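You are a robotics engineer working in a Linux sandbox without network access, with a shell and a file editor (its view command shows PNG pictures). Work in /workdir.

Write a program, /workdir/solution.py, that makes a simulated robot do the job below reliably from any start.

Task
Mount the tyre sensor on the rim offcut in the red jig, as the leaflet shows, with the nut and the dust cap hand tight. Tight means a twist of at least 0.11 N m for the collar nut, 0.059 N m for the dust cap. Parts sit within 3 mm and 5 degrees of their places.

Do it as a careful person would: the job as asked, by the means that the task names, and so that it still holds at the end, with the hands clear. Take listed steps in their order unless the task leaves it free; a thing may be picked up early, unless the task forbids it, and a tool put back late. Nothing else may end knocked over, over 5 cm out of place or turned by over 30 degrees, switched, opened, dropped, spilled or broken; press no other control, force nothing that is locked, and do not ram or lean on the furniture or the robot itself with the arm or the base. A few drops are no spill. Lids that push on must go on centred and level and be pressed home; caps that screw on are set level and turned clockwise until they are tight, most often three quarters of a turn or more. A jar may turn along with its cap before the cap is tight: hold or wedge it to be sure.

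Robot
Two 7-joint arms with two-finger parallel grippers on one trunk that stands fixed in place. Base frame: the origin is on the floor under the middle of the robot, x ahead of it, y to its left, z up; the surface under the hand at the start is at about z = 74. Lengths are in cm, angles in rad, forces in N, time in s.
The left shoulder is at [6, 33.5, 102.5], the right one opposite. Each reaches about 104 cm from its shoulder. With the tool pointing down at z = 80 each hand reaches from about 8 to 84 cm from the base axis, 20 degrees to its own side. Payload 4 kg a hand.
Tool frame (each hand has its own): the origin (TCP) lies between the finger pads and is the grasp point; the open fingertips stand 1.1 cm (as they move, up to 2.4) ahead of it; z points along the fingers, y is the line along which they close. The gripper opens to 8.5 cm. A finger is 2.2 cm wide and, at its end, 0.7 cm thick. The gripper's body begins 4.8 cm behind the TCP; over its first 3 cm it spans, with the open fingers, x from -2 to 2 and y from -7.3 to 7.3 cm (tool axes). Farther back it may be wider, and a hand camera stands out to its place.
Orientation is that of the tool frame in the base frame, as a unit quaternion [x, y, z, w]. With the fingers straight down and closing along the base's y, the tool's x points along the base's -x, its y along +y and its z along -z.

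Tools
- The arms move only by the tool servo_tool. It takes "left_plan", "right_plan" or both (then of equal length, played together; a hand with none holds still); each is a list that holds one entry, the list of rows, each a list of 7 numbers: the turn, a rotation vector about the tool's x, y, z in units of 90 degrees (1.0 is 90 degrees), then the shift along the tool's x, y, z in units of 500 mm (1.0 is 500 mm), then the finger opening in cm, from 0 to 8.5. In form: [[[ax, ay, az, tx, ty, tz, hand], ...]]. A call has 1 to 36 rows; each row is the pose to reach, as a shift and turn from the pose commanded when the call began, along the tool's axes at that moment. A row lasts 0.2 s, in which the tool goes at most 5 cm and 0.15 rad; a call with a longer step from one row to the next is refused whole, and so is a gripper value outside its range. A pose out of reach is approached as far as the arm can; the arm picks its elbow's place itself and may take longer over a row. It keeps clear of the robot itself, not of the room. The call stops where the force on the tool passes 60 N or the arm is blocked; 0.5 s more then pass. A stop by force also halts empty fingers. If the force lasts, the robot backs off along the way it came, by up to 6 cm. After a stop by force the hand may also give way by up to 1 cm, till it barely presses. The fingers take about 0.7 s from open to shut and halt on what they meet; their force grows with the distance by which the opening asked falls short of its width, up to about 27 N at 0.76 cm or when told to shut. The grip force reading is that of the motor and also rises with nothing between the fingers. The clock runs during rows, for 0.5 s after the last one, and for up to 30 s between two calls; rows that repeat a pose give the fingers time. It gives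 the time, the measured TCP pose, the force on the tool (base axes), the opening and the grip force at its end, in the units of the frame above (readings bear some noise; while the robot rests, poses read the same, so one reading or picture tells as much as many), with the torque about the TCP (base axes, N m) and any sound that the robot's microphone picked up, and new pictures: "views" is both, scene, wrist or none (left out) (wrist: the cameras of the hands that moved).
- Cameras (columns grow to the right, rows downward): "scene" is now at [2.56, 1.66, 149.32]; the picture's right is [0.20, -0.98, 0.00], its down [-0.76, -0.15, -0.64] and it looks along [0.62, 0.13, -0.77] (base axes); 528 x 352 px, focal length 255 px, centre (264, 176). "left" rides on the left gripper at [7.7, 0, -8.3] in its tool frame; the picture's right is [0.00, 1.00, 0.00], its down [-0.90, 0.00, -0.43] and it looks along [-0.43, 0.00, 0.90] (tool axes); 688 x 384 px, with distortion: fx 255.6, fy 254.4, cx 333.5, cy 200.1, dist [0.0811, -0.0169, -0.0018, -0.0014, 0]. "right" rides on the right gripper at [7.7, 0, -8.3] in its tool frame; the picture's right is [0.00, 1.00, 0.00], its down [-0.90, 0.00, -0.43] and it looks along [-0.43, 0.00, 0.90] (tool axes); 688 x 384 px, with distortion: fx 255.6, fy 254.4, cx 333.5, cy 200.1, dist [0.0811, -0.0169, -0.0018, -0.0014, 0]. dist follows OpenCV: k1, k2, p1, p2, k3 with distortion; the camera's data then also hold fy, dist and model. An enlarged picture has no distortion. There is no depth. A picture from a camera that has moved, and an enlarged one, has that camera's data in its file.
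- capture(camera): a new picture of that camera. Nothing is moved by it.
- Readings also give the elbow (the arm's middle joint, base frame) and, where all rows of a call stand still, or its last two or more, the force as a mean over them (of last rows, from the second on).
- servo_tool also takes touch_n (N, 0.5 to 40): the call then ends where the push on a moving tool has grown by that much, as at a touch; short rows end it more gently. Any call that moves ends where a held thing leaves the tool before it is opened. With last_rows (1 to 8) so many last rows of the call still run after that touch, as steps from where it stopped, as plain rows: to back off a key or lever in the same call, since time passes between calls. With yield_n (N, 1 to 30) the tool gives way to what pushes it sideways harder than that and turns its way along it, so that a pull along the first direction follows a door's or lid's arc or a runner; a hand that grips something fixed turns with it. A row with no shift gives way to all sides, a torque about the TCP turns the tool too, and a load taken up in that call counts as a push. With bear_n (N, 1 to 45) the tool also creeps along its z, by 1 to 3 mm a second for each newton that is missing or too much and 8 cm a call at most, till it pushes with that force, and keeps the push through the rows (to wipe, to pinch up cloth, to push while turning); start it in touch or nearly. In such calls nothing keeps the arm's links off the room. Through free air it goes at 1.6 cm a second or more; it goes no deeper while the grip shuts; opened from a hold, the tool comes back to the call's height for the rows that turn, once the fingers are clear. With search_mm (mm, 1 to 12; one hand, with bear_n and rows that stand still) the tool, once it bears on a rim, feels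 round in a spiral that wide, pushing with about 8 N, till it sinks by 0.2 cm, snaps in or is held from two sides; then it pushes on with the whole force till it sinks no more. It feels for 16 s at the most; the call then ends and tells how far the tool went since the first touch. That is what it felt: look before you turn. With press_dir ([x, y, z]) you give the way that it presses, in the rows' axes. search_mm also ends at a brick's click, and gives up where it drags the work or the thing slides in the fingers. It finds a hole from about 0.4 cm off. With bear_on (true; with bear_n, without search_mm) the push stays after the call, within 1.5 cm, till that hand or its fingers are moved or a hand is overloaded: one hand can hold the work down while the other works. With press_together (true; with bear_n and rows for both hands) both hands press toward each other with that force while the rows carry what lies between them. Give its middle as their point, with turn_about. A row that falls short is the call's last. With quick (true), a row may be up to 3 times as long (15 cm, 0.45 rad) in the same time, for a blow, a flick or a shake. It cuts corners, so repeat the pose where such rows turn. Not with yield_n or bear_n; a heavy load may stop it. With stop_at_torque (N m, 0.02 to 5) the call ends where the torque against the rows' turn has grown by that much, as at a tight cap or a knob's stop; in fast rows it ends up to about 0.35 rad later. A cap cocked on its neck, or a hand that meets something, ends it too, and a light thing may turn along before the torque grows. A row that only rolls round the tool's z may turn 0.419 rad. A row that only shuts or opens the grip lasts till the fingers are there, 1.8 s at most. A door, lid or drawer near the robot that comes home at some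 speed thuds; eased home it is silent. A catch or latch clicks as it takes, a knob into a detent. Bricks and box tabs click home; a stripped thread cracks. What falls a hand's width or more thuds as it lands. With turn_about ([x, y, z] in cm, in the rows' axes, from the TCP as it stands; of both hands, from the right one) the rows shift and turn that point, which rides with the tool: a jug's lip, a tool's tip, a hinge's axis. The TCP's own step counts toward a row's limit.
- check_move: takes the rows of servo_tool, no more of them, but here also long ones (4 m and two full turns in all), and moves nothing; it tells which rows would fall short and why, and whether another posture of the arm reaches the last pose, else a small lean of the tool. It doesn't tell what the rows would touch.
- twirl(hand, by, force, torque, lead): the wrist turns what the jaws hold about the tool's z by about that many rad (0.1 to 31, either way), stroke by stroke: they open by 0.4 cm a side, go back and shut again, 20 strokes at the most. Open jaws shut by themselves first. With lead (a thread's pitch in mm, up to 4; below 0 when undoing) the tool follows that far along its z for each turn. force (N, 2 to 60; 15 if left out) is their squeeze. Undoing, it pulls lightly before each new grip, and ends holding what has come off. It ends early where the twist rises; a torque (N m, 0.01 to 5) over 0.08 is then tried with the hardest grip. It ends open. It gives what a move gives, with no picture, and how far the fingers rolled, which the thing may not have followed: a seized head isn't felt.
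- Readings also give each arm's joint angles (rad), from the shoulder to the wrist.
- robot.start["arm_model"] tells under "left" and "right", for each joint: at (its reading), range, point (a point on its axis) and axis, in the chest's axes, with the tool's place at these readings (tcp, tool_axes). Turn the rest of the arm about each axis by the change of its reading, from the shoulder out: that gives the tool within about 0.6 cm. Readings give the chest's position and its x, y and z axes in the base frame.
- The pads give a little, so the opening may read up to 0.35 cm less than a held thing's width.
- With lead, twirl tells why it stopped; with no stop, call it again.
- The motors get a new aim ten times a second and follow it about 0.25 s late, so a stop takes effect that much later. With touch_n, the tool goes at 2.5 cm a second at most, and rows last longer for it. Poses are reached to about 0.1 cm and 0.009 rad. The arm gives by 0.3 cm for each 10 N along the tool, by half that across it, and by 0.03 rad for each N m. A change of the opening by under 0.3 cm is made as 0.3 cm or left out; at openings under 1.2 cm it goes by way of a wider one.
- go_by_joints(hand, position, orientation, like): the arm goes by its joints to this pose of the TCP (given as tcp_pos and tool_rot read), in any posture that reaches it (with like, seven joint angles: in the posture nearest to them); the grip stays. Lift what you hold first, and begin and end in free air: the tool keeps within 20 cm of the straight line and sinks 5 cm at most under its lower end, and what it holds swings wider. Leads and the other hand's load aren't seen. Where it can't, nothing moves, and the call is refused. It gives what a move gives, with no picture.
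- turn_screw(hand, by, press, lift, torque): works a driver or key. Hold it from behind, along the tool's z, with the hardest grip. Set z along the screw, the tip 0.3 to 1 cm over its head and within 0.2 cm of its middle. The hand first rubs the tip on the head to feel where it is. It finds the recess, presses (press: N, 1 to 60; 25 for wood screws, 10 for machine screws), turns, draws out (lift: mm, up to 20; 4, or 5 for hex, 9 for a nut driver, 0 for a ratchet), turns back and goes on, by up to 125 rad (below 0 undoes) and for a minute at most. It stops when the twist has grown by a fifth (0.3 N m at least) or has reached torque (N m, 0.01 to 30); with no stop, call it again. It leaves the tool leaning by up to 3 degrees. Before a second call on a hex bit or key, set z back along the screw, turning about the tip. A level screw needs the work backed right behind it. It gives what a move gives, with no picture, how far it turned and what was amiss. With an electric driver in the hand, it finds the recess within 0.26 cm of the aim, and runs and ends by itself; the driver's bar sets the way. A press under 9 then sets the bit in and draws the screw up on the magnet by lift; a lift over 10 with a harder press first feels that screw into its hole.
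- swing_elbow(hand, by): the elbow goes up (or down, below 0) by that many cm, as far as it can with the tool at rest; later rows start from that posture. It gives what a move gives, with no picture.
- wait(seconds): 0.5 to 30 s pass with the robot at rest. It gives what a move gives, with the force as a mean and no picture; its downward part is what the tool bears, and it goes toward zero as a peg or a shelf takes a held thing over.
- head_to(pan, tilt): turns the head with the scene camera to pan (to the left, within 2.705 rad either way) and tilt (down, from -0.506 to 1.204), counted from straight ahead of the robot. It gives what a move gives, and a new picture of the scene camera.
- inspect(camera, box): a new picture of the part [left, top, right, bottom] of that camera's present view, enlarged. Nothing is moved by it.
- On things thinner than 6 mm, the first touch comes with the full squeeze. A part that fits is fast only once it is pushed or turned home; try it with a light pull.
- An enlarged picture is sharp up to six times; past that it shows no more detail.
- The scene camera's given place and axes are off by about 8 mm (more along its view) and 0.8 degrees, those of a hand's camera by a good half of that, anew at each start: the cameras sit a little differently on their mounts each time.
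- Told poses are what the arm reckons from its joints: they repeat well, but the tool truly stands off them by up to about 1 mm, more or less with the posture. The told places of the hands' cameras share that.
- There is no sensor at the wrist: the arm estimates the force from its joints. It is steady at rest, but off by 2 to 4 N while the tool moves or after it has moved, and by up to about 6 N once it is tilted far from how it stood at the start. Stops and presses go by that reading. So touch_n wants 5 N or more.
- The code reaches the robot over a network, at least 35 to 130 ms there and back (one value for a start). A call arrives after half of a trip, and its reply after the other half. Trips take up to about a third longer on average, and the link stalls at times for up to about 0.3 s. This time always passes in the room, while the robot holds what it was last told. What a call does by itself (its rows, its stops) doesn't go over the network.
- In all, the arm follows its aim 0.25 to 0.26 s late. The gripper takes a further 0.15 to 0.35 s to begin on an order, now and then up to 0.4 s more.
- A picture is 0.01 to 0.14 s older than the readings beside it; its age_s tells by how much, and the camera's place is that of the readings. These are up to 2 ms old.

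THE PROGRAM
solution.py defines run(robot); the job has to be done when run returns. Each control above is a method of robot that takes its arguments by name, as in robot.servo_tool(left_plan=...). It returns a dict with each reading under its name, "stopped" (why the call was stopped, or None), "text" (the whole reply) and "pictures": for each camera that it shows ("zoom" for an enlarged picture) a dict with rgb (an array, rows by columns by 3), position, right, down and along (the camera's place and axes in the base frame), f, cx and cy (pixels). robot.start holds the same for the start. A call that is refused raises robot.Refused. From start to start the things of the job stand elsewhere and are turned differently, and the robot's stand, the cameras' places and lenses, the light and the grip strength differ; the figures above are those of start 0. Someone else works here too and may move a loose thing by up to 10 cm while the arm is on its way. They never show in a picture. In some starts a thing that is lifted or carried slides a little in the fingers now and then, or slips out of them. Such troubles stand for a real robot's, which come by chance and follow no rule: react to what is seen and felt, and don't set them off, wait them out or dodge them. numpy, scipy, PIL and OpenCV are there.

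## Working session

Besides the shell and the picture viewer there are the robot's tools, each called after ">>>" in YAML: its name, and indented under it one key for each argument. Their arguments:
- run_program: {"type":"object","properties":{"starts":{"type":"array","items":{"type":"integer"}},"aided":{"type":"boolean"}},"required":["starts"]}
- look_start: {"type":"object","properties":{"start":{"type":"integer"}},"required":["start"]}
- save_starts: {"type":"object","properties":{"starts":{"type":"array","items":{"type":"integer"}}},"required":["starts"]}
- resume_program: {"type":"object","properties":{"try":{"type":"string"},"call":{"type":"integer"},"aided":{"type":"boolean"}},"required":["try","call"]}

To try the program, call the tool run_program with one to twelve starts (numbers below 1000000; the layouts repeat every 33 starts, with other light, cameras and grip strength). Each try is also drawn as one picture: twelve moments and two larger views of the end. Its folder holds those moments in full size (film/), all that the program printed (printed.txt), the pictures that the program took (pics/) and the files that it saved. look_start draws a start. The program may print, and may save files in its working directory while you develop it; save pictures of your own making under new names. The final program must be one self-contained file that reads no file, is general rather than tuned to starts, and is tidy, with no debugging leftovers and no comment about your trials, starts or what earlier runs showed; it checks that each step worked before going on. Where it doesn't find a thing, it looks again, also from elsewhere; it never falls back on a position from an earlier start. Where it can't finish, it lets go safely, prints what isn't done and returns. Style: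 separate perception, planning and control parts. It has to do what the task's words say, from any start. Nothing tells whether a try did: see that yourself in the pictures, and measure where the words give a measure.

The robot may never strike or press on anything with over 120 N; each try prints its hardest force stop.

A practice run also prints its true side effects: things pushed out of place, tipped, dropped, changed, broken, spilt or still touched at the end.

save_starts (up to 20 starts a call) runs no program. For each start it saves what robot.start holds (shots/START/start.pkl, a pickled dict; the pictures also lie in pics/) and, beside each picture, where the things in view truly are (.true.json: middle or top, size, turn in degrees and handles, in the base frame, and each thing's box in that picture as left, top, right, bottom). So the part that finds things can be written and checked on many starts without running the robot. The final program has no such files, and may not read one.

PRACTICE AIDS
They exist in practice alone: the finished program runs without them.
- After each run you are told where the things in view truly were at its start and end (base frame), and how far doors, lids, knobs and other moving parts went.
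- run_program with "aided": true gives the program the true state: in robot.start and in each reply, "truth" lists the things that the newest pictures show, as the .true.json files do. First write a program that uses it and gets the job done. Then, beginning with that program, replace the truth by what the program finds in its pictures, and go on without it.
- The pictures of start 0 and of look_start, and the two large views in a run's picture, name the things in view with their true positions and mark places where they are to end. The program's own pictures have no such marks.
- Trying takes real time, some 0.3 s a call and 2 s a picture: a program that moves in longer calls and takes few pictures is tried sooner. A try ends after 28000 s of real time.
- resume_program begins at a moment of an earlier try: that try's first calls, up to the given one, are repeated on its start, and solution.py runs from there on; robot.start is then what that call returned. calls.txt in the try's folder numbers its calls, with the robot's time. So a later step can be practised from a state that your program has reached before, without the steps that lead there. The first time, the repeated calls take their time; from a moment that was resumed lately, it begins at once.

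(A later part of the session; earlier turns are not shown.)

```bash
cd /workdir && sed -n 940,1400p solution.py
```

```text
# Planning: where the arm reaches, how to take a part and how to set it down.
# ======================================================================================

TOOL_DOWN = turn(Y, np.pi)
TABLE, BOARD_THICKNESS = 74.0, 1.07
FALLEN = 0.4  # a part that leans more than this is stood up on the board first


class Trouble(Exception):
    """A step did not go as planned."""


def tool_at(coordinates):
    """The tool pose for x, y, z, a lean about the base's x and y, and a yaw about the tool's own axis."""
    return nudge([*coordinates[:5], 0.0]) @ turn(Z, coordinates[5]) @ TOOL_DOWN


def tool_axes(yaw, pitch=0.0):
    """Fingers down with a level closing line; a pitch leans the fingertips toward the camera's side."""
    return turn(Z, yaw) @ TOOL_DOWN @ turn(Y, pitch)


class Reach:
    """What the left arm can get to."""

    def __init__(self, start, side):
        model = start["arm_model"][side]
        chest = pose(start["chest position"], np.transpose(start["chest axes"]))
        base, shoulder, elbow, wrist = apply(chest, model["point"])[[0, 1, 3, 5]]
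        self.shoulder = np.array([base[0], base[1] + np.linalg.norm((shoulder - base)[:2]), shoulder[2]])
        self.upper, self.fore = np.linalg.norm(elbow - shoulder), np.linalg.norm(wrist - elbow)
        self.hand = np.linalg.norm(apply(chest, model["tcp"]) - wrist)
        self.span = self.upper + self.fore - 0.4
        self.bend = model["range"][5][1]

    def bearing(self, point):
        return float(np.arctan2(*(point - self.shoulder)[1::-1]))

    def easy_yaw(self, point):
        """The tool's yaw at this point with the wrist's roll about midway; the elbow stands out to the left."""
        return self.bearing(point) + np.pi - 0.2

    def wrist(self, tool):
        """The wrist as seen from the shoulder."""
        return tool[:3, 3] - self.hand * tool[:3, 2] - self.shoulder

    def coordinates(self, tool, roll=0.0):
        """The inverse of tool_at, with the yaw that lies nearest to this roll of the wrist."""
        tilt = swing(-Z, tool[:3, 2])
        yaw = heading(turn(-tilt, 1.0) @ tool @ TOOL_DOWN)
        middle = self.easy_yaw(tool[:3, 3]) + roll
        return np.r_[tool[:3, 3], tilt[:2], middle + wrap(yaw - middle)]

    def drawn_in(self, tool, spare=0.0):
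        """The pose itself, or the one at its height that is just within reach."""
        x, y, z = self.wrist(tool)
        share = min(np.sqrt(max((self.span - spare) ** 2 - z**2, 0.0)) / np.hypot(x, y), 1.0) - 1
        return shift(share * x, share * y) @ tool

    def strain(self, tool):
        """0 for an easy pose, more as the arm nears a limit, and infinite beyond one."""
        wrist = self.wrist(tool)
        length = np.linalg.norm(wrist)
        if length > self.span:
            return np.inf
        fold = np.arccos((length**2 + self.fore**2 - self.upper**2) / (2 * length * self.fore))
        forearm = apply(turn(unit(np.cross(Z, wrist)), fold), wrist / length)
        bend = np.arccos(np.clip(forearm @ tool[:3, 2], -1, 1))
        roll = abs(self.coordinates(tool)[5] - self.easy_yaw(tool[:3, 3]))
        spares = np.array([(self.span - length) / 0.5, (length - 30) / 8,
                           (self.bend - 0.08 - bend) / 0.08, (2.7 - roll) / 0.25])
        if spares.min() < 0:
            return np.inf
        return 5 * np.sum(np.maximum(1 - spares, 0)) + 0.1 * max(3 - spares[0], 0) + max(0.3 - bend, 0) + 0.05 * roll**2


class Scene:
    """What is known of the workplace."""

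    TRAVEL = 14.5

    def __init__(self, level):
        self.level = level
        self.board = None
        self.clutter = np.zeros((0, 3))
        self.jig = None
        self.loose, self.seated = {}, {}

    def add_board(self, points):
        points = points[:, :2] if self.board is None else np.vstack([self.board.points, points[:, :2]])
        self.board = ConvexHull(points)

    def beyond_board(self, points):
        return (points[:, :2] @ self.board.equations[:, :2].T + self.board.equations[:, 2]).max(axis=1)

    def in_work_area(self, points):
        """On the board, or on the table beside it or in front of it; the leaflet stands behind it."""
        return (self.beyond_board(points) < 15) & (points[:, 0] < self.board.max_bound[0])

    def bodies(self, but=()):
        """The (shape, pose) pairs of all that has been found."""
        places = {**self.loose, **{part: self.jig @ inner for part, inner in self.seated.items()}, JIG: self.jig}
        return [(part.shape, place) for part, place in places.items() if part not in but and place is not None]

    def seat(self, part):
        """Where the part belongs. All follow the stem as the sensor stands, the rim as far as its pins let it."""
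        if part is SENSOR:
            return self.jig @ shift(z=part.seat)
        x, y, _ = 0.7 * self.seated[GROMMET][:3, 3] if part is RIM else apply(self.seated[SENSOR], (0, 0, STEM_TIP))
        return self.jig @ shift(x, y, part.seat)

    def in_place(self, part, place):
        """Whether a part that stands like this is at its place on the jig, screwed down or not."""
        inner = inverse(self.jig) @ place
        lowest = THREADS[part].home if part in THREADS else part.seat
        off = inner[:3, 3] - (0, 0, np.clip(inner[2, 3], lowest, part.seat))
        square = part.small or abs(wrap(heading(inner), 2 * np.pi / part.turns)) < 0.07
        return np.linalg.norm(off) < 0.28 and lean(inner) < 0.08 and square

    def by_jig(self, point):
        return np.linalg.norm((point - self.jig[:3, 3])[:2]) < 13

    def grounds(self, point):
        """The height of the table or the board near this point; by the board's edge, both."""
        beyond = self.beyond_board(np.atleast_2d(point))[0]
        return [self.level - drop for drop, there in ((BOARD_THICKNESS, beyond > -2), (0.0, beyond < 4)) if there]

    def floors(self, point):
        """The heights at which a part may have come to rest near this point, the lowest first."""
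        return self.grounds(point) + [self.level + height for height in (2.5, 5.5) if self.by_jig(point)]

    def room(self, tool, opening, but=()):
        """The gap between the hand and the nearest of the board, the table, the leaflet and the things found."""
        hand = hand_shape(round(opening, 2))
        local = np.vstack([hand.corners, hand.points, CAMERA_BODY.corners])
        corners = apply(tool, local)
        heights = corners[:, 2] - self.level
        heights += BOARD_THICKNESS * (self.beyond_board(corners) > 0.5)
        bulk = local[:, 2] < -3.0
        gaps = [(heights - 0.7 * bulk).min(), (self.board.max_bound[0] + 0.6 + 0.4 * heights - corners[:, 0]).min()]
        for shape, place in self.bodies(but):
            if distance(tool, place) < 22:
                points = apply(inverse(tool) @ place, shape.contour(np.zeros(3)))
                gaps += [hand.gap(points), CAMERA_BODY.gap(points), shape.gap(apply(inverse(place), corners))]
        return min(gaps)

    def bare_room(self, part):
        """A function that tells how far points on the board are from its edge and from all on it but this part."""
        grid = np.mgrid[0:120:0.5, -60:80:0.5].transpose(1, 2, 0)
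        free = self.beyond_board(grid.reshape(-1, 2)).reshape(grid.shape[:2]) < 1.0

        def cells(points):
            index = np.clip(np.rint((points[..., :2] - grid[0, 0]) / 0.5).astype(int), 0, np.subtract(free.shape, 1))
            return index[..., 0], index[..., 1]

        free[cells(np.vstack([self.clutter] + [apply(at, shape.points) for shape, at in self.bodies((part,))]))] = False
        free[cells(self.jig[:3, 3] + polygon(4.0, 0.0, 12))] = False
        gaps = 0.5 * cv2.distanceTransform(free.astype(np.uint8), cv2.DIST_L2, 5)
        return lambda points: gaps[cells(points)]

    def way_clear(self, way):
        """The gap between the jig and the other things on the board while it is slid by this much."""
        points = np.vstack([self.clutter] + [apply(place, part.shape.points) for part, place in self.loose.items()])
        points = apply(inverse(self.jig), np.c_[points[:, :2], np.full(len(points), self.level + 1.0)])
        points = points[(np.abs(points[:, :2]) > JIG.shape.corners.max(axis=0)[:2] + 0.4).any(axis=1)]
        return min(JIG.shape.gap(points - share * way @ self.jig[:3, :3]) for share in np.linspace(0.2, 1.0, 5))

    def clutter_room(self, tool, opening, middle):
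        """The gap between the fingers and the wooden pegs and holders, apart from one under this point."""
        points = self.clutter[near(middle, 8)(self.clutter) & ~near(middle, 1.1)(self.clutter)]
        points = np.vstack([points, points + (0, 0, 0.7), [middle + 50]])
        return hand_shape(round(opening, 2)).gap(apply(inverse(tool), points))


def grasp_on(grip, spin, pitch):
    """The tool's pose in the frame of the thing that it holds."""
    axes = turn(X, grip.roll) @ tool_axes(grip.spin + spin, pitch)
    depth = (grip.depth - 0.75 * abs(np.sin(pitch))) / max(abs(np.cos(pitch)), 0.4) if grip.on_edges else grip.depth
    return shift(*grip.point) @ axes @ shift(z=depth - tip_lead(grip.width))


def spins(count):
    count = count or 22
    return np.arange(count) * 2 * np.pi / count


def crowding(gap):
    """The cost of so small a gap. A fingertip may just touch, if there is no other way."""
    return 1.5 * max(0.8 - gap, 0) + 20 * max(0.05 - gap, 0)


def cheapest(options):
    """The (cost, ...) tuple with the least cost, or None if none is possible."""
    return min((option for option in options if np.isfinite(option[0])), key=lambda option: option[0], default=None)


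class Planner:
    AHEAD = (58.0, 7.0)  # the first look is from over here, as far out as the hand gets with ease at that height
    PITCHES = np.arange(-31, 32) / 10
    STEEPEST, FLATTEST = -0.5, -0.25  # the fingers point down by at least this much, and to tip a part upright

    def __init__(self, reach, scene):
        self.reach, self.scene = reach, scene
        self.tried = []  # the tool's poses at the grasps so far, so that one that failed is not chosen again

    def overhead(self, mount, point, height, aside=0.0):
        """A tool pose with the camera looking straight down from this height over the board."""
        axes = tool_axes(self.reach.bearing(point) + np.pi, np.arccos(mount[2, 2]))
        camera = np.r_[point[:2], self.scene.level + height] + aside * axes[:3, 1]
        return shift(*(camera - apply(axes, mount[:3, 3]))) @ axes

    def stations(self, mount):
        """Poses from which to look over the whole board, each seeing what the fingers hide in another."""
        yield self.square_on(mount, self.AHEAD, 37)
        for offset in ((-12, -15), (-12, 15), (-2, -12), (-2, 12), (-24, 0)):
            board = self.scene.board
            middle = self.AHEAD if board is None else (board.min_bound + board.max_bound) / 2
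            yield self.square_on(mount, np.add(middle, offset), 33)

    def square_on(self, mount, spot, height):
        axes = tool_axes(np.pi, np.arccos(mount[2, 2]))
        return shift(*(np.r_[spot, self.scene.level + height] - apply(axes, mount[:3, 3]))) @ axes

    def around(self, point, roll, pitch, back=13.5):
        """A tool pose that shows this point just ahead of the fingers, with the wrist rolled from its middle."""
        return shift(*point) @ tool_axes(self.reach.easy_yaw(point) + roll, pitch) @ shift(-1.0, 0, -back)

    def cost_at(self, tool, grip, rise, but):
        """How hard it is to come down to this pose from so high above, and to work the fingers there."""
        cost = self.reach.strain(tool) + self.reach.strain(raised(tool, rise))
        gap = np.inf
        for height, opening in ((0.0, grip.width), *((height, grip.opening) for height in (0.0, 2.0, 4.0))):
            if not np.isfinite(cost) or (gap := min(gap, self.scene.room(raised(tool, height), opening, but))) < -0.2:
                return np.inf
        return cost + crowding(gap)

    def placing(self, part, grip, held):
        """The best (cost, the part's pose) for setting it on the jig when it is held like this, or None."""
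        targets = [self.scene.seat(part) @ turn(Z, spin) for spin in spins(0 if part.small else part.turns)]
        if held[2, 2] > -0.8:
            return None
        rise = part.entry + 1.0 - part.seat
        return cheapest((self.cost_at(target @ inverse(held), grip, rise, (part,)), target) for target in targets)

    def parkings(self, part, grip, held):
        """The ways to lay it on the board as near to upright as can be, as (cost, the part's pose)."""
        spots = np.mgrid[40:80:1.5, -20:50:1.5, :1].reshape(3, -1).T + (0, 0, self.scene.level)
        unease = np.abs(np.linalg.norm((spots - self.reach.shoulder)[:, :2], axis=1) - 52)
        spots = spots[np.argsort(unease + 0.3 * np.linalg.norm(spots - self.scene.jig[:3, 3], axis=1))]
        outline = np.vstack([part.shape.points[::6], apply(inverse(held), hand_shape(grip.opening).points[::12])])
        level_grip = turn(Z, -np.arctan2(held[1, 1], held[1, 0]) if part.small else 0.0)
        bare = self.scene.bare_room(part)
        standing, *lying = [(tilt, 0.0, self.STEEPEST) for tilt in part.flat_tilts]
        tipping = [(tilt, drop, self.FLATTEST) for drop in (0.0, 1.5, 3.0) for tilt in part.topples]
        for tilt, drop, limit in (standing, *tipping, *lying):
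            options = []
            for yaw, spin in itertools.product(spins(12), spins(1 if part is RIM or lean(tilt) == 0 else 2)):
                rest = upright((0, 0, drop), yaw) @ part.resting(tilt) @ turn(Z, spin) @ level_grip
                if (rest @ inverse(held))[2, 2] < limit:
                    for spot in spots[bare(spots[:, None] + apply(rest, outline)).min(axis=1) > 2.0][:1]:
                        cost = self.cost_at(shift(*spot) @ rest @ inverse(held), grip, 3.0, (part,))
                        options.append((cost + 4 * lean(tilt) + drop, shift(*spot) @ rest))
            if cheapest(options):
                return [option for option in options if np.isfinite(option[0])]
        return []

    def parking(self, part, grip, held):
        return cheapest(self.parkings(part, grip, held))

    def laying(self, part, grip, held):
        """The part's pose for laying it on the board. If it has to lie on its side, then so that it can be stood up."""

        def askew(place):
            firsts = (itertools.islice(self.grasps(part, place, other), 1) for other in part.grips)
            return min((np.pi - lean(grasp) for first in firsts for _, grasp in first), default=np.pi)

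        best = cheapest((cost + (10 * askew(place) if lean(place) > 1.4 else 0), place)
                        for cost, place in self.parkings(part, grip, held))
        if best is None:
            raise Trouble(f"there is nowhere to put the {part.name} down")
        return best[1]

    def grasps(self, part, place, grip):
        """The ways to get the fingers round a part that lies at this place, as (cost, grasp), handy ones first."""
        middle, points = apply(place, part.middle), part.shape.contour(np.zeros(3))
        if part.small and np.sin(lean(place)) > 0.1:
            angles = np.arctan2(place[2, 1], place[2, 0]) + spins(0)  # from the one that closes along a level line
        else:
            angles = spins(part.turns * (1 + (part is RIM)))
        for pitch in sorted(self.PITCHES, key=lambda pitch: abs(pitch - grip.pitch)):
            options = []
            for grasp in (grasp_on(grip, spin, pitch) for spin in angles):
                tool = place @ grasp
                if tool[2, 2] > self.STEEPEST or part.small and abs(tool[2, 1]) > 0.3:
                    continue
                if hand_shape(grip.width).gap(apply(inverse(grasp), points)) < -0.13:
                    continue
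                cost = grip.unease + 3 * abs(pitch - grip.pitch) + 3 * abs(tool[2, 1])
                cost += self.cost_at(tool, grip, 3.0, (part,))
                if np.isfinite(cost):
                    cost += crowding(self.scene.clutter_room(tool, grip.opening, middle))
                    options.append((cost + sum(np.abs(tool - other).max() < 0.25 for other in self.tried), grasp))
            yield from sorted(options, key=lambda option: option[0])[:2]

    def taking(self, part, place):
        """The best (grip, grasp) by which the part can be set on the jig, or else be laid down better, or None."""
        for onward in (self.placing, self.parking) if lean(place) < FALLEN else (self.parking,):
            best = (np.inf,)
            for grip in part.grips:
                for cost, grasp in itertools.islice(self.grasps(part, place, grip), 12 * (grip.unease + 1 < best[0])):
                    step = onward(part, grip, inverse(grasp)) if cost < best[0] else None
                    if step and cost + step[0] < best[0]:
                        best = (cost + step[0], grip, grasp)
            if np.isfinite(best[0]):
                self.tried.append(place @ best[2])
                return best[1:]
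        return None

    def shortfall(self, jig, spare):
        """How far the jig has to come for the hand to stand upright over the cap, with this much reach to spare."""
        tool = jig @ shift(z=CAP.seat + 2.0) @ grasp_on(CAP.grips[0], 0.0, 0.0)
        return (self.reach.drawn_in(tool, spare) - tool)[:3, 3]

    def jig_slid(self, way):
        """Where to slide the jig so that it gets this far that way, past what lies on the board and within reach."""
        options = []
        for aside in np.linspace(-0.9, 0.9, 7):
            slide = apply(turn(Z, aside), way) / np.cos(aside)
            goal = shift(*slide) @ self.scene.jig
            cost = np.linalg.norm(slide) + 3 * crowding(self.scene.way_clear(slide))
            options.append((cost + 2 * np.linalg.norm(self.shortfall(goal, 0.5)), goal))
        return cheapest(options)[1]

    def jig_aside(self, part, place):
        """Where to slide the jig for a part that can't be taken: away from it, or nearer if it lies all on the jig."""
        jig = self.scene.jig[:3, 3]
        rides = apply(place, part.shape.corners)[:, 2].min() > self.scene.level + 1.0
        way = self.reach.shoulder - jig if rides else jig - apply(place, part.middle)
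        return self.jig_slid(3.0 * unit(way * (1, 1, 0)))

    def sliding(self, goal):
        """The best (grip, grasp) by which to slide the jig to this pose."""
        options = []
        for grip in RIM_GRIPS if RIM in self.scene.seated else POST_GRIPS:
            for spin, pitch in itertools.product(spins(2), self.PITCHES[np.abs(self.PITCHES) < 1.0]):
                grasp = grasp_on(grip, spin, pitch)
                cost = self.cost_at(self.scene.jig @ grasp, grip, 2.5, (RIM,) if grip in RIM_GRIPS else ())
                options.append((cost + 2 * abs(pitch) + grip.spin + self.reach.strain(goal @ grasp), grip, grasp))
        if not cheapest(options):
            raise Trouble("the jig is out of reach")
        return cheapest(options)[1:]

# ======================================================================================
# Control: one arm, moved along straight lines.
# ======================================================================================


class Dropped(Trouble):
    """What the fingers held has left them."""


class Arm:
    """Sends rows to one arm and keeps track of the pose that they are counted from."""

    ROWS, ROW_TURN = 18, 0.14

    def __init__(self, robot, side):
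        self.robot, self.side = robot, side
        self.reach = Reach(robot.start, side)
        self._read(robot.start)
        self.aim, self.opening = self.pose, min(self.width, 8.5)

    def _read(self, reply):
        self.pose = tool_pose(reply, self.side)
        self.width = float(reply[self.side + "_width"])
        self.force = np.array(reply[self.side + "_contact_force"], float)
        self.roll = -float(reply[self.side + "_joint angles"][6])
        self.stopped = reply["stopped"]

    def _call(self, control, **arguments):
        try:
            self._read(getattr(self.robot, control)(**arguments))
        except self.robot.Refused as refusal:
            raise Trouble(f"a move was refused: {refusal}") from refusal

    def play(self, poses, **options):
        """Run through the poses in one call; tells whether it got to the end."""
        steps = [six_of(inverse(self.aim) @ p) for p in poses]
        rows = [[*map(float, s[3:] / (np.pi / 2)), *map(float, s[:3] / 50), float(self.opening)] for s in steps]
        self._call("servo_tool", **{self.side + "_plan": [rows]}, views="none", **options)
        slack = six_of(inverse(poses[-1]) @ self.pose)
        if self.stopped or np.linalg.norm(slack[:3]) > 0.6 or np.linalg.norm(slack[3:]) > 0.06:
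            self.aim = self.pose
        else:
            self.aim = poses[-1] @ nudge(0.25 * slack * (np.linalg.norm(slack[:3]) < 0.12))
        if "left the tool" in (self.stopped or ""):
            raise Dropped("a part slipped out of the fingers")
        return not self.stopped

    def _line(self, start, end, step):
        change = end - start
        angle = np.hypot(*change[3:5]) + abs(change[5])
        count = int(np.ceil(max(np.linalg.norm(change[:3]) / step, angle / self.ROW_TURN, 1) - 0.05))
        return [start + change * k / count for k in range(1, count + 1)]

    def _follow(self, goals, step, rests, **options):
        """Go by these poses, rolling the way round that the wrist allows; tells whether nothing stopped it."""
        path = [self.reach.coordinates(self.aim, self.roll)]
        for goal in goals:
            path += self._line(path[-1], self.reach.coordinates(self.reach.drawn_in(goal)), step)
        path = path[1:] + path[-1:] * rests
        for _ in range(len(path) // self.ROWS + 2):
            path[:1] = self._line(self.reach.coordinates(self.aim, self.roll), path[0], step)
            if not self.play([tool_at(point) for point in path[:self.ROWS]], **options):
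                return False
            del path[:self.ROWS]
            if not path:
                break
        return True

    def move(self, *goals, step=4.0, settle=False):
        """Go through free air, to the last pose or as near to it as the arm is long."""
        if not self._follow(goals, step, 2 * settle):
            raise Trouble(self.stopped)
        if distance(self.pose, self.reach.drawn_in(goals[-1])) > 2.0:
            raise Trouble("the arm fell short")

    def unfold(self, goal):
        """Go to a pose high over the work by the joints, into the posture with the elbow up that Reach reckons with."""
        roll = self.reach.coordinates(goal)[5] - self.reach.easy_yaw(goal[:3, 3])
        like = [-self.reach.bearing(goal[:3, 3]) - 0.2, 0.4, -0.2, 1.4, 0.1, 1.4, -roll]
        self._call("go_by_joints", hand=self.side, position=goal[:3, 3].tolist(), like=like,
                   orientation=Rotation.from_matrix(goal[:3, :3]).as_quat().tolist())
        self.aim = self.pose

    def feel(self, goal, force=7.0, step=0.3):
        """Go slowly till the goal or a touch; tells whether it got to the goal."""
        return self._follow([goal], step, 1, touch_n=force)

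    def spiral(self):
        """Bear down on what is held and feel round in a small spiral till it sinks."""
        self.play([self.aim] * 2, bear_n=10.0, search_mm=3.0, press_dir=(-self.aim[2, :3]).tolist())
        self.aim = self.pose

    def grip(self, opening):
        self.opening = float(np.clip(opening, 0.0, 8.5))
        self.play([self.aim] * 5)

    def twirl(self, angle, thread):
        """Screw on what stands between the fingers; tells whether the twist rose to the thread's torque."""
        self._call("twirl", hand=self.side, by=angle, lead=thread.lead, torque=thread.torque)
        self.aim, self.opening = self.pose, self.width
        return "torque asked" in (self.stopped or "")

# ======================================================================================
# Looking: moves the hand's camera about and keeps the scene up to date.
# ======================================================================================

TILES = [(u, v, u + 268, v + 150) for v in (0, 126) for u in (0, 210, 420)]
```

```bash
cd /workdir && cat src/60_job.py | sed -n 1,280p
```

```text
# ======================================================================================
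# Looking: moves the hand's camera about and keeps the scene up to date.
# ======================================================================================

TILES = [(u, v, u + 268, v + 150) for v in (0, 126) for u in (0, 210, 420)]


class Lost(Trouble):
    """A thing does not show from any station."""


class Scout:
    def __init__(self, arm, eye, planner):
        self.arm, self.eye, self.planner, self.scene = arm, eye, planner, planner.scene

    def travel(self, goal):
        """Up to a height that clears everything, across, and down to the goal."""
        height = self.scene.level + self.scene.TRAVEL
        way = [raised(p, height - p[2, 3]) for p in (self.arm.aim, goal) if p[2, 3] < height - 0.2]
        self.arm.move(*way, goal, settle=True)

    def overviews(self):
        """Views of the whole board, from one station after another."""
        for station in self.planner.stations(self.eye.mount):
            self.travel(station)
            view = self.eye.whole()
            if self.eye.balance(view):
                self.scene.add_board(blue_ground(view, self.scene.level))
                yield view

    def get_bearings(self):
        """Find the jig, learn the camera's mount and the board's height from it, and note where the parts lie."""
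        scene = self.scene
        for whole in self.overviews():
            found = sightings(whole, JIG, scene.level, scene.in_work_area)
            if found and found[0][0] > SEEN:
                tiles = [self.eye.zoom(box) for box in TILES]
                if self.calibrate(found[0][1]):
                    break
        else:
            raise Lost("the jig is nowhere to be seen")
        scene.board = None
        scene.add_board(blue_ground(whole, scene.level))
        clutter = pegs_and_holders(whole, scene.level)
        scene.clutter = clutter[scene.beyond_board(clutter) < -1.0]
        for part in (RIM, SENSOR, GROMMET, NUT, CAP):
            found = self.candidates(part, whole, tiles, part.flat_tilts[:1])
            log("survey", part.name, [(round(s, 2), p[:3, 3]) for s, p in found[:3]])  #DBG
            if found and found[0][0] > SEEN:
                scene.loose[part] = found[0][1]
        if GROMMET in scene.loose:  # it hides its peg
            scene.clutter = np.vstack([scene.clutter, apply(scene.loose[GROMMET], polygon(0.7, -0.2, 12))])

    def calibrate(self, guess):
        """View the jig from all round to fit the camera's mount; tells whether that worked."""
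        middle, views, places = apply(guess, (0, 0, 2.5)), [], []
        self.arm.opening = 5.0
        for roll, pitch in ((0.0, 0.45), (-1.3, 0.2), (-2.4, -0.3), (1.3, 0.0), (2.4, -0.35)):
            self.travel(self.planner.around(middle, roll, pitch))
            view = self.eye.look(np.vstack([apply(guess, JIG.shape.corners), apply(self.arm.pose, (0, 0, 2))]), 1.5)
            found = sightings(view, JIG, self.scene.level, near(middle, 2.4))
            log("calib view", [round(s, 2) for s, _ in found])  #DBG
            if found and found[0][0] > SEEN:
                views.append(view)
                places.append(found[0][1])
        if len(views) < 4:
            return False
        score, jig = self.eye.calibrate(views, facing_front(views, places))
        log("calibrated", round(score, 2), six_of(inverse(self.eye.told_mount) @ self.eye.mount), six_of(jig))  #DBG
        self.scene.jig, self.scene.level = jig, jig[2, 3]
        return score > SEEN

    # ---- Loose parts ----

    def candidates(self, part, whole, tiles, tilts):
        """What looks like the part in an overview, as (score, pose): the best first, and each spot only once."""
        scene, distinct = self.scene, []
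        others = scene.bodies(but=(part,))
        found = [item for view in (tiles if part.small else [whole])
                 for item in sightings(view, part, scene.level, scene.in_work_area, tilts, others)]
        for score, place in best_first(found):
            if score > GLIMPSED and all(part.apart(place, other) > 2.0 for _, other in distinct):
                distinct.append((score, place))
        return distinct

    def close_look(self, part, middle, radius):
        """The best (score, pose) for a loose part whose middle is within this radius of a point."""
        scene, views = self.scene, []
        floors = scene.floors(middle)
        for aside in (-6.0, 6.0):
            self.travel(self.planner.overhead(self.eye.mount, middle, 25.5, aside))
            views.append(self.eye.look([(*middle[:2], floor) for floor in floors], radius + 0.8 * part.radius))
        score, place = resting_pose(views, part, floors, near(middle, radius), scene.bodies(but=(part,)))
        return score, part.tidied(place, scene.grounds(middle))

    def spots(self, part):
        """Where to look, and how far around: where the part was last, then wherever the board shows its like."""
        scene = self.scene
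        if part in scene.loose:
            yield apply(scene.loose.pop(part), part.middle), 2.4
        for count, whole in enumerate(self.overviews()):
            tiles = [self.eye.zoom(box) for box in TILES] if part.small else []
            for _, guess in self.candidates(part, whole, tiles, part.flat_tilts)[:2]:
                log("candidate", part.name, round(_, 2), six_of(guess))  #DBG
                yield apply(guess, part.middle), 2.4
            if count % 3 == 0:
                yield scene.jig[:3, 3], 9.0

    def find(self, part):
        """Measure where a loose part lies. A doubtful sighting is accepted only when other spots show no better."""
        best = (0.0, None)
        for count, (middle, radius) in enumerate(self.spots(part)):
            found = self.close_look(part, middle, radius)
            if found[0] > SEEN and radius > 3:
                found = self.close_look(part, apply(found[1], part.middle), 2.4)
            best = best_first([found, best])[0]
            if best[0] > SEEN + max(0.2 - 0.02 * count, 0.1):
                place = self.scene.loose[part] = best[1]
                if best is found and self.scene.by_jig(place[:3, 3]):
                    self.track_jig([(part.shape, place)])
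                return place
        raise Lost(f"the {part.name} is nowhere to be seen")

    # ---- The jig ----

    def track_jig(self, others=()):
        """Fit the jig, with all that sits on it, to a view from here; tells whether it is still about there."""
        scene, thing = self.scene, assembly(self.scene.seated)
        view = self.eye.look(apply(scene.jig, thing.shape.corners), 0.5)
        score, jig = refine([view], thing, scene.jig, (0.2, 0.2, 0.01, 0, 0, 0.02), others, reaches=(12, 6, 3))
        log("  jig", round(score, 2), six_of(inverse(scene.jig) @ jig))  #DBG
        there = score > SEEN + 0.07
        if there:
            scene.jig = raised(jig, scene.level - jig[2, 3])
        return there

    def find_jig(self):
        """Look all over the board for the jig, which has been pushed aside but not turned round."""
        scene, thing = self.scene, assembly(self.scene.seated)
        for whole in self.overviews():
            found = sightings(whole, thing, scene.level, scene.in_work_area)
            log("find jig", [(round(s, 2), six_of(p)) for s, p in found[:1]])  #DBG
            if found and found[0][0] > SEEN + 0.1:
                place = turned_like(found[0][1], scene.jig)
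                scene.jig = upright((*place[:2, 3], scene.level), heading(place))
                return
        raise Lost("the jig is nowhere to be seen")

    def view_jig(self):
        """Views of the jig and of the stem from two sides, with the jig's pose fitted to them."""
        scene = self.scene
        for _ in range(3):
            wide, close = [], []
            for roll in (-0.9, 0.9):
                self.travel(self.planner.around(apply(scene.jig, (0, 0, 5.0)), roll, 0.0, 11.5))
                wide.append(self.eye.look(apply(scene.jig, JIG.shape.corners), 0.3))
                close.append(self.eye.look(apply(scene.jig, [(0, 0, 4.5), (0, 0, 9.7)]), 1.2))
            score, jig = refine_widely(wide, JIG, scene.jig, (0.1, 0.1, 0.01, 0, 0, 0.02), scene.bodies(but=(JIG,)))
            log("  inspect jig", round(score, 2), six_of(inverse(scene.jig) @ jig))  #DBG
            if score > SEEN - 0.15 * (RIM in scene.seated):
                scene.jig = raised(jig, scene.level - jig[2, 3])
                return wide, close
            self.find_jig()
        raise Trouble("the jig can't be made out")

    def inspect_jig(self, part):
        """Measure how this part, the sensor and the rim sit on the jig; tells whether the part shows there."""
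        scene, scores = self.scene, {}
        wide, close = self.view_jig()
        for member, inner in reversed(scene.seated.items()):
            if member is part or not member.small:
                spread = (0.1, 0.1, 0.15 if member is part else 0.01, 0.02, 0.02, 0.35 if member is NUT else 0.01)
                scores[member], place = refine_widely(wide if member is RIM else wide + close, member,
                                                      scene.jig @ inner, spread, scene.bodies(but=(member,)))
                if scores[member] > SEEN:
                    scene.seated[member] = inverse(scene.jig) @ place
                log("  check", member.name, round(scores[member], 2), six_of(inverse(scene.jig) @ place))  #DBG
        return scores[part] > SEEN + 0.1


# ======================================================================================
# Handling: takes, carries, sets down and tightens.
# ======================================================================================

SEARCH = [(0, 0), (1, 0), (-1, 0), (0, 1), (0, -1), (0.8, 0.8), (-0.8, -0.8), (0.8, -0.8), (-0.8, 0.8)]
SEATED = 0.25  # a part that rests less than this over its seat is in


@dataclass
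class Load:
    """What the fingers hold."""

    part: Part
    grip: Grip
    held: np.ndarray  # its pose in the tool frame


class Handler:
    def __init__(self, scout):
        self.scout, self.arm, self.eye = scout, scout.arm, scout.eye
        self.planner, self.scene = scout.planner, scout.scene
        self.load = None
        self.doubted = []  # the parts that could not be made out in the fingers, once for each time
        self.missed = None  # where a part last failed to show from close by; if it is found there again, it is there

    def lower(self, tool, force=7.0):
        """Feel down to a pose; gives the height left to go. A stop with nothing in the way is tried again."""
        for _ in range(3):
            before = self.arm.pose[2, 3]
            if self.arm.feel(tool, force) or before - self.arm.pose[2, 3] < 0.1 or self.arm.force[2] > force:
                break
        log("  lowered", round(self.arm.pose[2, 3] - tool[2, 3], 2), self.arm.force)  #DBG
        return self.arm.pose[2, 3] - tool[2, 3]

    def take_hold(self, tool, grip, name):
        """From just above, bring the open fingers down round a thing and shut them on it."""
        if self.lower(tool) > 0.2:
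            raise Trouble(f"the fingers met something on the way to the {name}")
        self.arm.grip(grip.shut)
        log("  gripped", self.arm.width, six_of(inverse(tool) @ self.arm.pose), self.arm.force)  #DBG
        if not -0.3 - grip.give < self.arm.width - grip.width < 0.5 or np.linalg.norm(self.arm.force[:2]) > 10:
            raise Trouble(f"the fingers did not close on the {name}")

    def let_go(self, opening):
        self.load = None
        self.arm.grip(opening)
        back = self.arm.aim @ shift(z=-2.0 * (abs(self.arm.aim[2, 1]) > 0.3))
        self.arm.move(back, raised(back, 3.0), step=1.0)

    def slide_jig(self, goal):
        arm, scene = self.arm, self.scene
        grip, grasp = self.planner.sliding(goal)
        log("slide jig", six_of(inverse(scene.jig) @ goal), grip, arm.reach.coordinates(scene.jig @ grasp))  #DBG
        arm.opening = grip.opening
        self.scout.travel(raised(scene.jig @ grasp, 3.0))
        if self.scout.track_jig():
            self.take_hold(scene.jig @ grasp, grip, JIG.name)
            arm.feel(goal @ grasp, 25.0, step=0.25)
            scene.jig = upright((*(arm.pose @ inverse(grasp))[:2, 3], scene.level), heading(goal))
            self.let_go(grip.opening)
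        if not self.scout.track_jig():
            self.scout.find_jig()

    def pick_up(self, part, grip, grasp):
        arm, place = self.arm, self.scene.loose[part]
        log("taking", part.name, part.grips.index(grip), six_of(place), arm.reach.coordinates(place @ grasp))  #DBG
        arm.opening = grip.opening
        self.scout.travel(raised(place @ grasp, 4.0 if part is SENSOR else 3.0))
        view = self.eye.look(apply(place, part.shape.corners), 0.8)
        score, seen = refine([view], part, place, (0.15, 0.15, 0.01, 0, 0, 0.03), self.scene.bodies(but=(part,)),
                             reaches=(12, 6, 3))
        log("  pre-grasp", round(score, 2), six_of(inverse(place) @ seen))  #DBG
        if score < SEEN:
            if self.missed is None or part.apart(place, self.missed) > 0.3:
                self.missed = place
                raise Trouble(f"the {part.name} is no longer where it was")
            seen = place
        self.take_hold(seen @ grasp, grip, part.name)
        held = inverse(arm.pose) @ seen
        self.load = Load(part, grip, shift(y=-apply(held, grip.point)[1]) @ held)
        del self.scene.loose[part]
        arm.move(raised(arm.aim, 2.5), step=0.5)

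    def sight_load(self):
        """Measure anew how the part lies in the fingers; tells whether it could be made out."""
        load = self.load
        view = self.eye.look(apply(self.arm.pose @ load.held, load.part.shape.corners), 0.7)
        score, held = held_pose(view, load.part, load.grip, load.held)
        if score < SEEN and self.arm.width < load.grip.width / 3:
            raise Dropped(f"the {load.part.name} is not in the fingers")
        if score < SEEN + 0.1:
            sagged = sagged_pose(view, load.part, load.grip, load.held)
            log("    sagged", round(sagged[0], 2), apply(sagged[1], load.grip.point) - apply(load.held, load.grip.point), six_of(sagged[1] @ inverse(load.held))[3:])  #DBG
            score, held = sagged if sagged[0] > SEEN + 0.2 else (score, held)
        if score > SEEN:
            load.held = held
        return score > SEEN

    def check_load(self):
```

```bash
cd /workdir && cat src/60_job.py | sed -n 280,540p; cat src/70_run.py
```

```text
    def check_load(self):
        """Give up a part that can't be made out in the fingers, unless that keeps happening with a sound grip."""
        part, grip = self.load.part, self.load.grip
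        if not self.sight_load():
            self.doubted.append(part)
            sound = abs(self.arm.width - grip.width) < 0.2 < self.arm.width - grip.shut
            if self.doubted.count(part) < 3 or not sound:
                raise Trouble(f"the {part.name} lies awry in the fingers")

    def sight_jig(self):
        return self.scout.track_jig([(self.load.part.shape, self.arm.pose @ self.load.held)])

    def bring_over(self, inner):
        """Hold the part just over the jig, to go to this pose in its frame; tells whether the jig is still there."""
        arm, scene, load = self.arm, self.scene, self.load
        part = load.part

        def hover():
            return raised(scene.jig @ inner @ inverse(load.held), part.entry + 0.5 - part.seat)

        height = max(scene.level + scene.TRAVEL, hover()[2, 3] + 1.5)
        lookout = raised(hover(), height - hover()[2, 3])
        if part is RIM:
            lookout = lookout @ shift(y=11.0 * np.sign((arm.reach.shoulder - lookout[:3, 3]) @ lookout[:3, 1]))
        self.scout.travel(lookout)
        self.check_load()
        if not self.sight_jig():
            return False
        if part is RIM:
            self.scout.travel(raised(hover(), height - hover()[2, 3]))
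        for _ in range(3):
            before = hover()
            arm.move(raised(before, 1.0), before, step=1.5, settle=True)
            self.check_load()
            if part is not RIM and not self.sight_jig():
                return False
            if distance(before, hover()) < 0.1:
                break
        arm.move(hover(), settle=True)
        return True

    def work_in(self, goal, reach):
        """Lower the part till it rests, and where it catches try again around there; gives the height left to go."""
        arm = self.arm
        for count, (along, across) in enumerate(SEARCH):
            aim = shift(*reach * (along * np.cross(Z, goal[:3, 1]) + across * goal[:3, 1])) @ goal
            if count:
                arm.move(raised(arm.aim, 0.5), raised(aim, arm.aim[2, 3] + 0.5 - aim[2, 3]), step=0.3, settle=True)
            left = self.lower(raised(aim, -0.5)) - 0.5
            log("  part above its seat by", round(left, 2), (arm.pose - goal)[:2, 3])  #DBG
            if left < SEATED:
                break
        for _ in range(3):
            if self.load.part is RIM and left >= SEATED:  # its pins keep it from going far enough aside
                arm.spiral()
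                left = arm.pose[2, 3] - goal[2, 3]
                log("  spiral", round(left, 2), (arm.pose - goal)[:2, 3], arm.force, (arm.stopped or "")[28:70])  #DBG
        return left

    def set_on_jig(self):
        """Put what the fingers hold into its place; tells whether it could be let go there."""
        scene, load = self.scene, self.load
        part = load.part
        for reach in (0.1, 0.17, 0.1, 0.3):
            plan = self.planner.placing(part, load.grip, load.held)
            if plan is None:
                break
            log("placing", part.name, round(plan[0], 2), self.arm.reach.coordinates(plan[1] @ inverse(load.held)))  #DBG
            inner = inverse(scene.jig) @ plan[1]
            if not self.bring_over(inner):
                self.scout.find_jig()
                continue
            goal = scene.jig @ inner @ inverse(load.held)
            left = self.work_in(goal, reach)
            if left < SEATED or part.small and left < part.entry - part.seat - 0.5:
                scene.seated[part] = inner
                self.let_go(load.grip.opening)
                return True
            self.arm.move(raised(self.arm.aim, part.entry + 0.5 - part.seat - left), step=0.5)
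        return False

    def put_down(self):
        """Lay what the fingers hold on a bare spot of the board."""
        load = self.load
        target = self.planner.laying(load.part, load.grip, load.held)
        log("parking", load.part.name, six_of(target), self.arm.reach.coordinates(target @ inverse(load.held)))  #DBG
        self.scout.travel(raised(target @ inverse(load.held), 4.5))
        if self.sight_load():
            tool = target @ inverse(load.held)
            self.arm.move(raised(tool, 3.0), raised(tool, 1.5), step=1.0, settle=True)
        self.lower(raised(target @ inverse(load.held), -0.6))
        self.scene.loose[load.part] = target
        self.let_go(load.grip.opening)

    def tighten(self, part):
        arm, scene, thread, grip = self.arm, self.scene, THREADS[part], part.grips[0]
        axis = scene.seat(part)[:3, 3]
        height = max(scene.seated[part][2, 3], thread.home)

        def tool(roll=0.0):
            return shift(*axis[:2], scene.level + height) @ grasp_on(grip, arm.reach.easy_yaw(axis) + roll, 0.0)

        arm.opening = grip.opening
        self.scout.travel(raised(tool(), 2.0))
        if self.lower(tool()) > 0.2:
            raise Trouble(f"the fingers met something on the way to the {part.name}")
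        for _ in range(6):
            tight = arm.twirl(4 * np.pi, thread)
            log("  twirl", arm.stopped, six_of(inverse(tool()) @ arm.pose)[:3])  #DBG
            height = thread.home if tight else max(height - thread.lead / 5, thread.home)
            arm.move(tool(), settle=True)
            if tight:
                break
        else:
            raise Trouble(f"the {part.name} does not get tight")
        arm.grip(0.0)
        widths = [arm.width]
        for roll in np.arange(0.2, thread.snug + 0.1, 0.2):
            arm.move(tool(-roll))
            widths.append(arm.width)
            if arm.width > min(widths) + 0.1:
                break
        log("  snug", widths)  #DBG
        scene.seated[part][2, 3] = thread.home
        self.let_go(grip.opening)


# ======================================================================================
# The job.
# ======================================================================================


class Job:
    TRIES = 22

    def __init__(self, robot):
        self.robot = robot
        self.arm = Arm(robot, "left")
        self.eye = Eye(robot, self.arm)
        self.scene = Scene(TABLE + BOARD_THICKNESS)
        self.planner = Planner(self.arm.reach, self.scene)
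        self.scout = Scout(self.arm, self.eye, self.planner)
        self.handler = Handler(self.scout)
        self.drawn = np.zeros(3)  # how far the jig has been slid to get it within reach or out of the way
        self.misses = 0  # how often in a row the fingers have failed to take a part

    def make_room(self):
        """The left arm does the work, so the right one goes aside."""
        right = Arm(self.robot, "right")
        start = right.aim
        right.play([shift(-1.6 * k, -3.4 * k, 0.4 * k) @ start @ turn(Z, 0.1 * k) for k in range(1, 6)])
        return True

    def survey(self):
        with contextlib.suppress(Trouble):
            self.arm.unfold(next(self.planner.stations(self.eye.mount)))
        self.scout.get_bearings()
        return True

    def slide_jig(self, goal):
        before = self.scene.jig
        self.handler.slide_jig(goal)
        if distance(self.scene.jig, goal) < distance(before, goal):
            self.drawn += (self.scene.jig - before)[:3, 3]

    def fetch(self, part, place):
        """Take a loose part to its place on the jig; tells whether it got there or was only made easier to take."""
        handler = self.handler
        can_slide = self.scene.by_jig(place[:3, 3]) and np.linalg.norm(self.drawn) < 10
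        plan = None if can_slide and self.misses >= 3 else self.planner.taking(part, place)
        if plan is None:
            if not can_slide:
                raise Trouble(f"there is no way to take the {part.name}")
            self.misses = 0
            self.slide_jig(self.planner.jig_aside(part, place))
            return False
        self.misses += 1
        handler.pick_up(part, *plan)
        self.misses = 0
        if lean(place) < FALLEN and handler.set_on_jig():
            return True
        handler.put_down()
        return False

    def mount(self, part):
        """One try at getting a part into its place and making it fast; tells whether it is."""
        scene, handler = self.scene, self.handler
        if self.planner.shortfall(scene.jig, 0.25).any():
            self.slide_jig(self.planner.jig_slid(self.planner.shortfall(scene.jig, 0.9)))
            return False
        if part in scene.seated:
            scene.loose[part] = scene.jig @ scene.seated.pop(part)
        place = self.scout.find(part)
        if scene.in_place(part, place):
            scene.seated[part] = inverse(scene.jig) @ scene.loose.pop(part)
        elif not self.fetch(part, place):
            return False
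        if part in THREADS:
            handler.tighten(part)
        if not (self.scout.inspect_jig(part) and scene.in_place(part, scene.jig @ scene.seated[part])):
            raise Trouble(f"the {part.name} does not sit in its place")
        if part in THREADS and scene.seated[part][2, 3] > THREADS[part].home + 0.25:
            raise Trouble(f"the {part.name} is not screwed home")
        return True

    def put_jig_back(self):
        if np.linalg.norm(self.drawn) > 4.0:
            self.slide_jig(shift(*-self.drawn) @ self.scene.jig)
        return np.linalg.norm(self.drawn) <= 4.0

    def free_hand(self, trouble):
        """After a step went wrong: lay down what is still held, open the fingers and lift them clear."""
        arm, handler = self.arm, self.handler
        if handler.load and not isinstance(trouble, Dropped):
                handler.put_down()
        if handler.load:
            self.scene.loose[handler.load.part] = arm.pose @ handler.load.held
        with contextlib.suppress(Trouble):
            handler.let_go(arm.width + 1.0)

    def persist(self, step):
        """Do a step till it tells that it is done; gives what stood in its way if it never does."""
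        trouble, tries = "it took too many tries", self.TRIES
        while tries > 0:
            tries -= 1
            try:
                if step():
                    return None
            except Exception as mishap:  # whatever went wrong, the hand is freed before the next try
                log("TROUBLE", repr(mishap), self.arm.width, self.arm.pose[:3, 3])  #DBG
                trouble = str(mishap)
                tries -= 5 * isinstance(mishap, Lost)  # a whole search is not worth as many repeats
                self.free_hand(mishap)
        return trouble

    def do(self):
        steps = {"move the right arm aside": self.make_room, "find the jig": self.survey}
        for part in ORDER:
            steps[f"{'tighten' if part in THREADS else 'fit'} the {part.name}"] = functools.partial(self.mount, part)
        steps["put the jig back"] = self.put_jig_back
        steps = self.remaining(steps)  #DBG
        for done, step in enumerate(steps.values()):
            trouble = self.persist(step)
            log("STEP", list(steps)[done], trouble)  #DBG
            if trouble:
                print(f"Stopped, as {trouble}. Not done: {', '.join(list(steps)[done:])}.")
                break
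        with contextlib.suppress(Trouble):
            self.scout.travel(raised(self.arm.aim, 8.0))


def run(robot):
    Job(robot).do()
```

```bash
cd /workdir && grep -c "DBG" solution.py; grep -n "log(" solution.py | grep -v np.log; cp solution.py final_v3.py
```

```text
0
```

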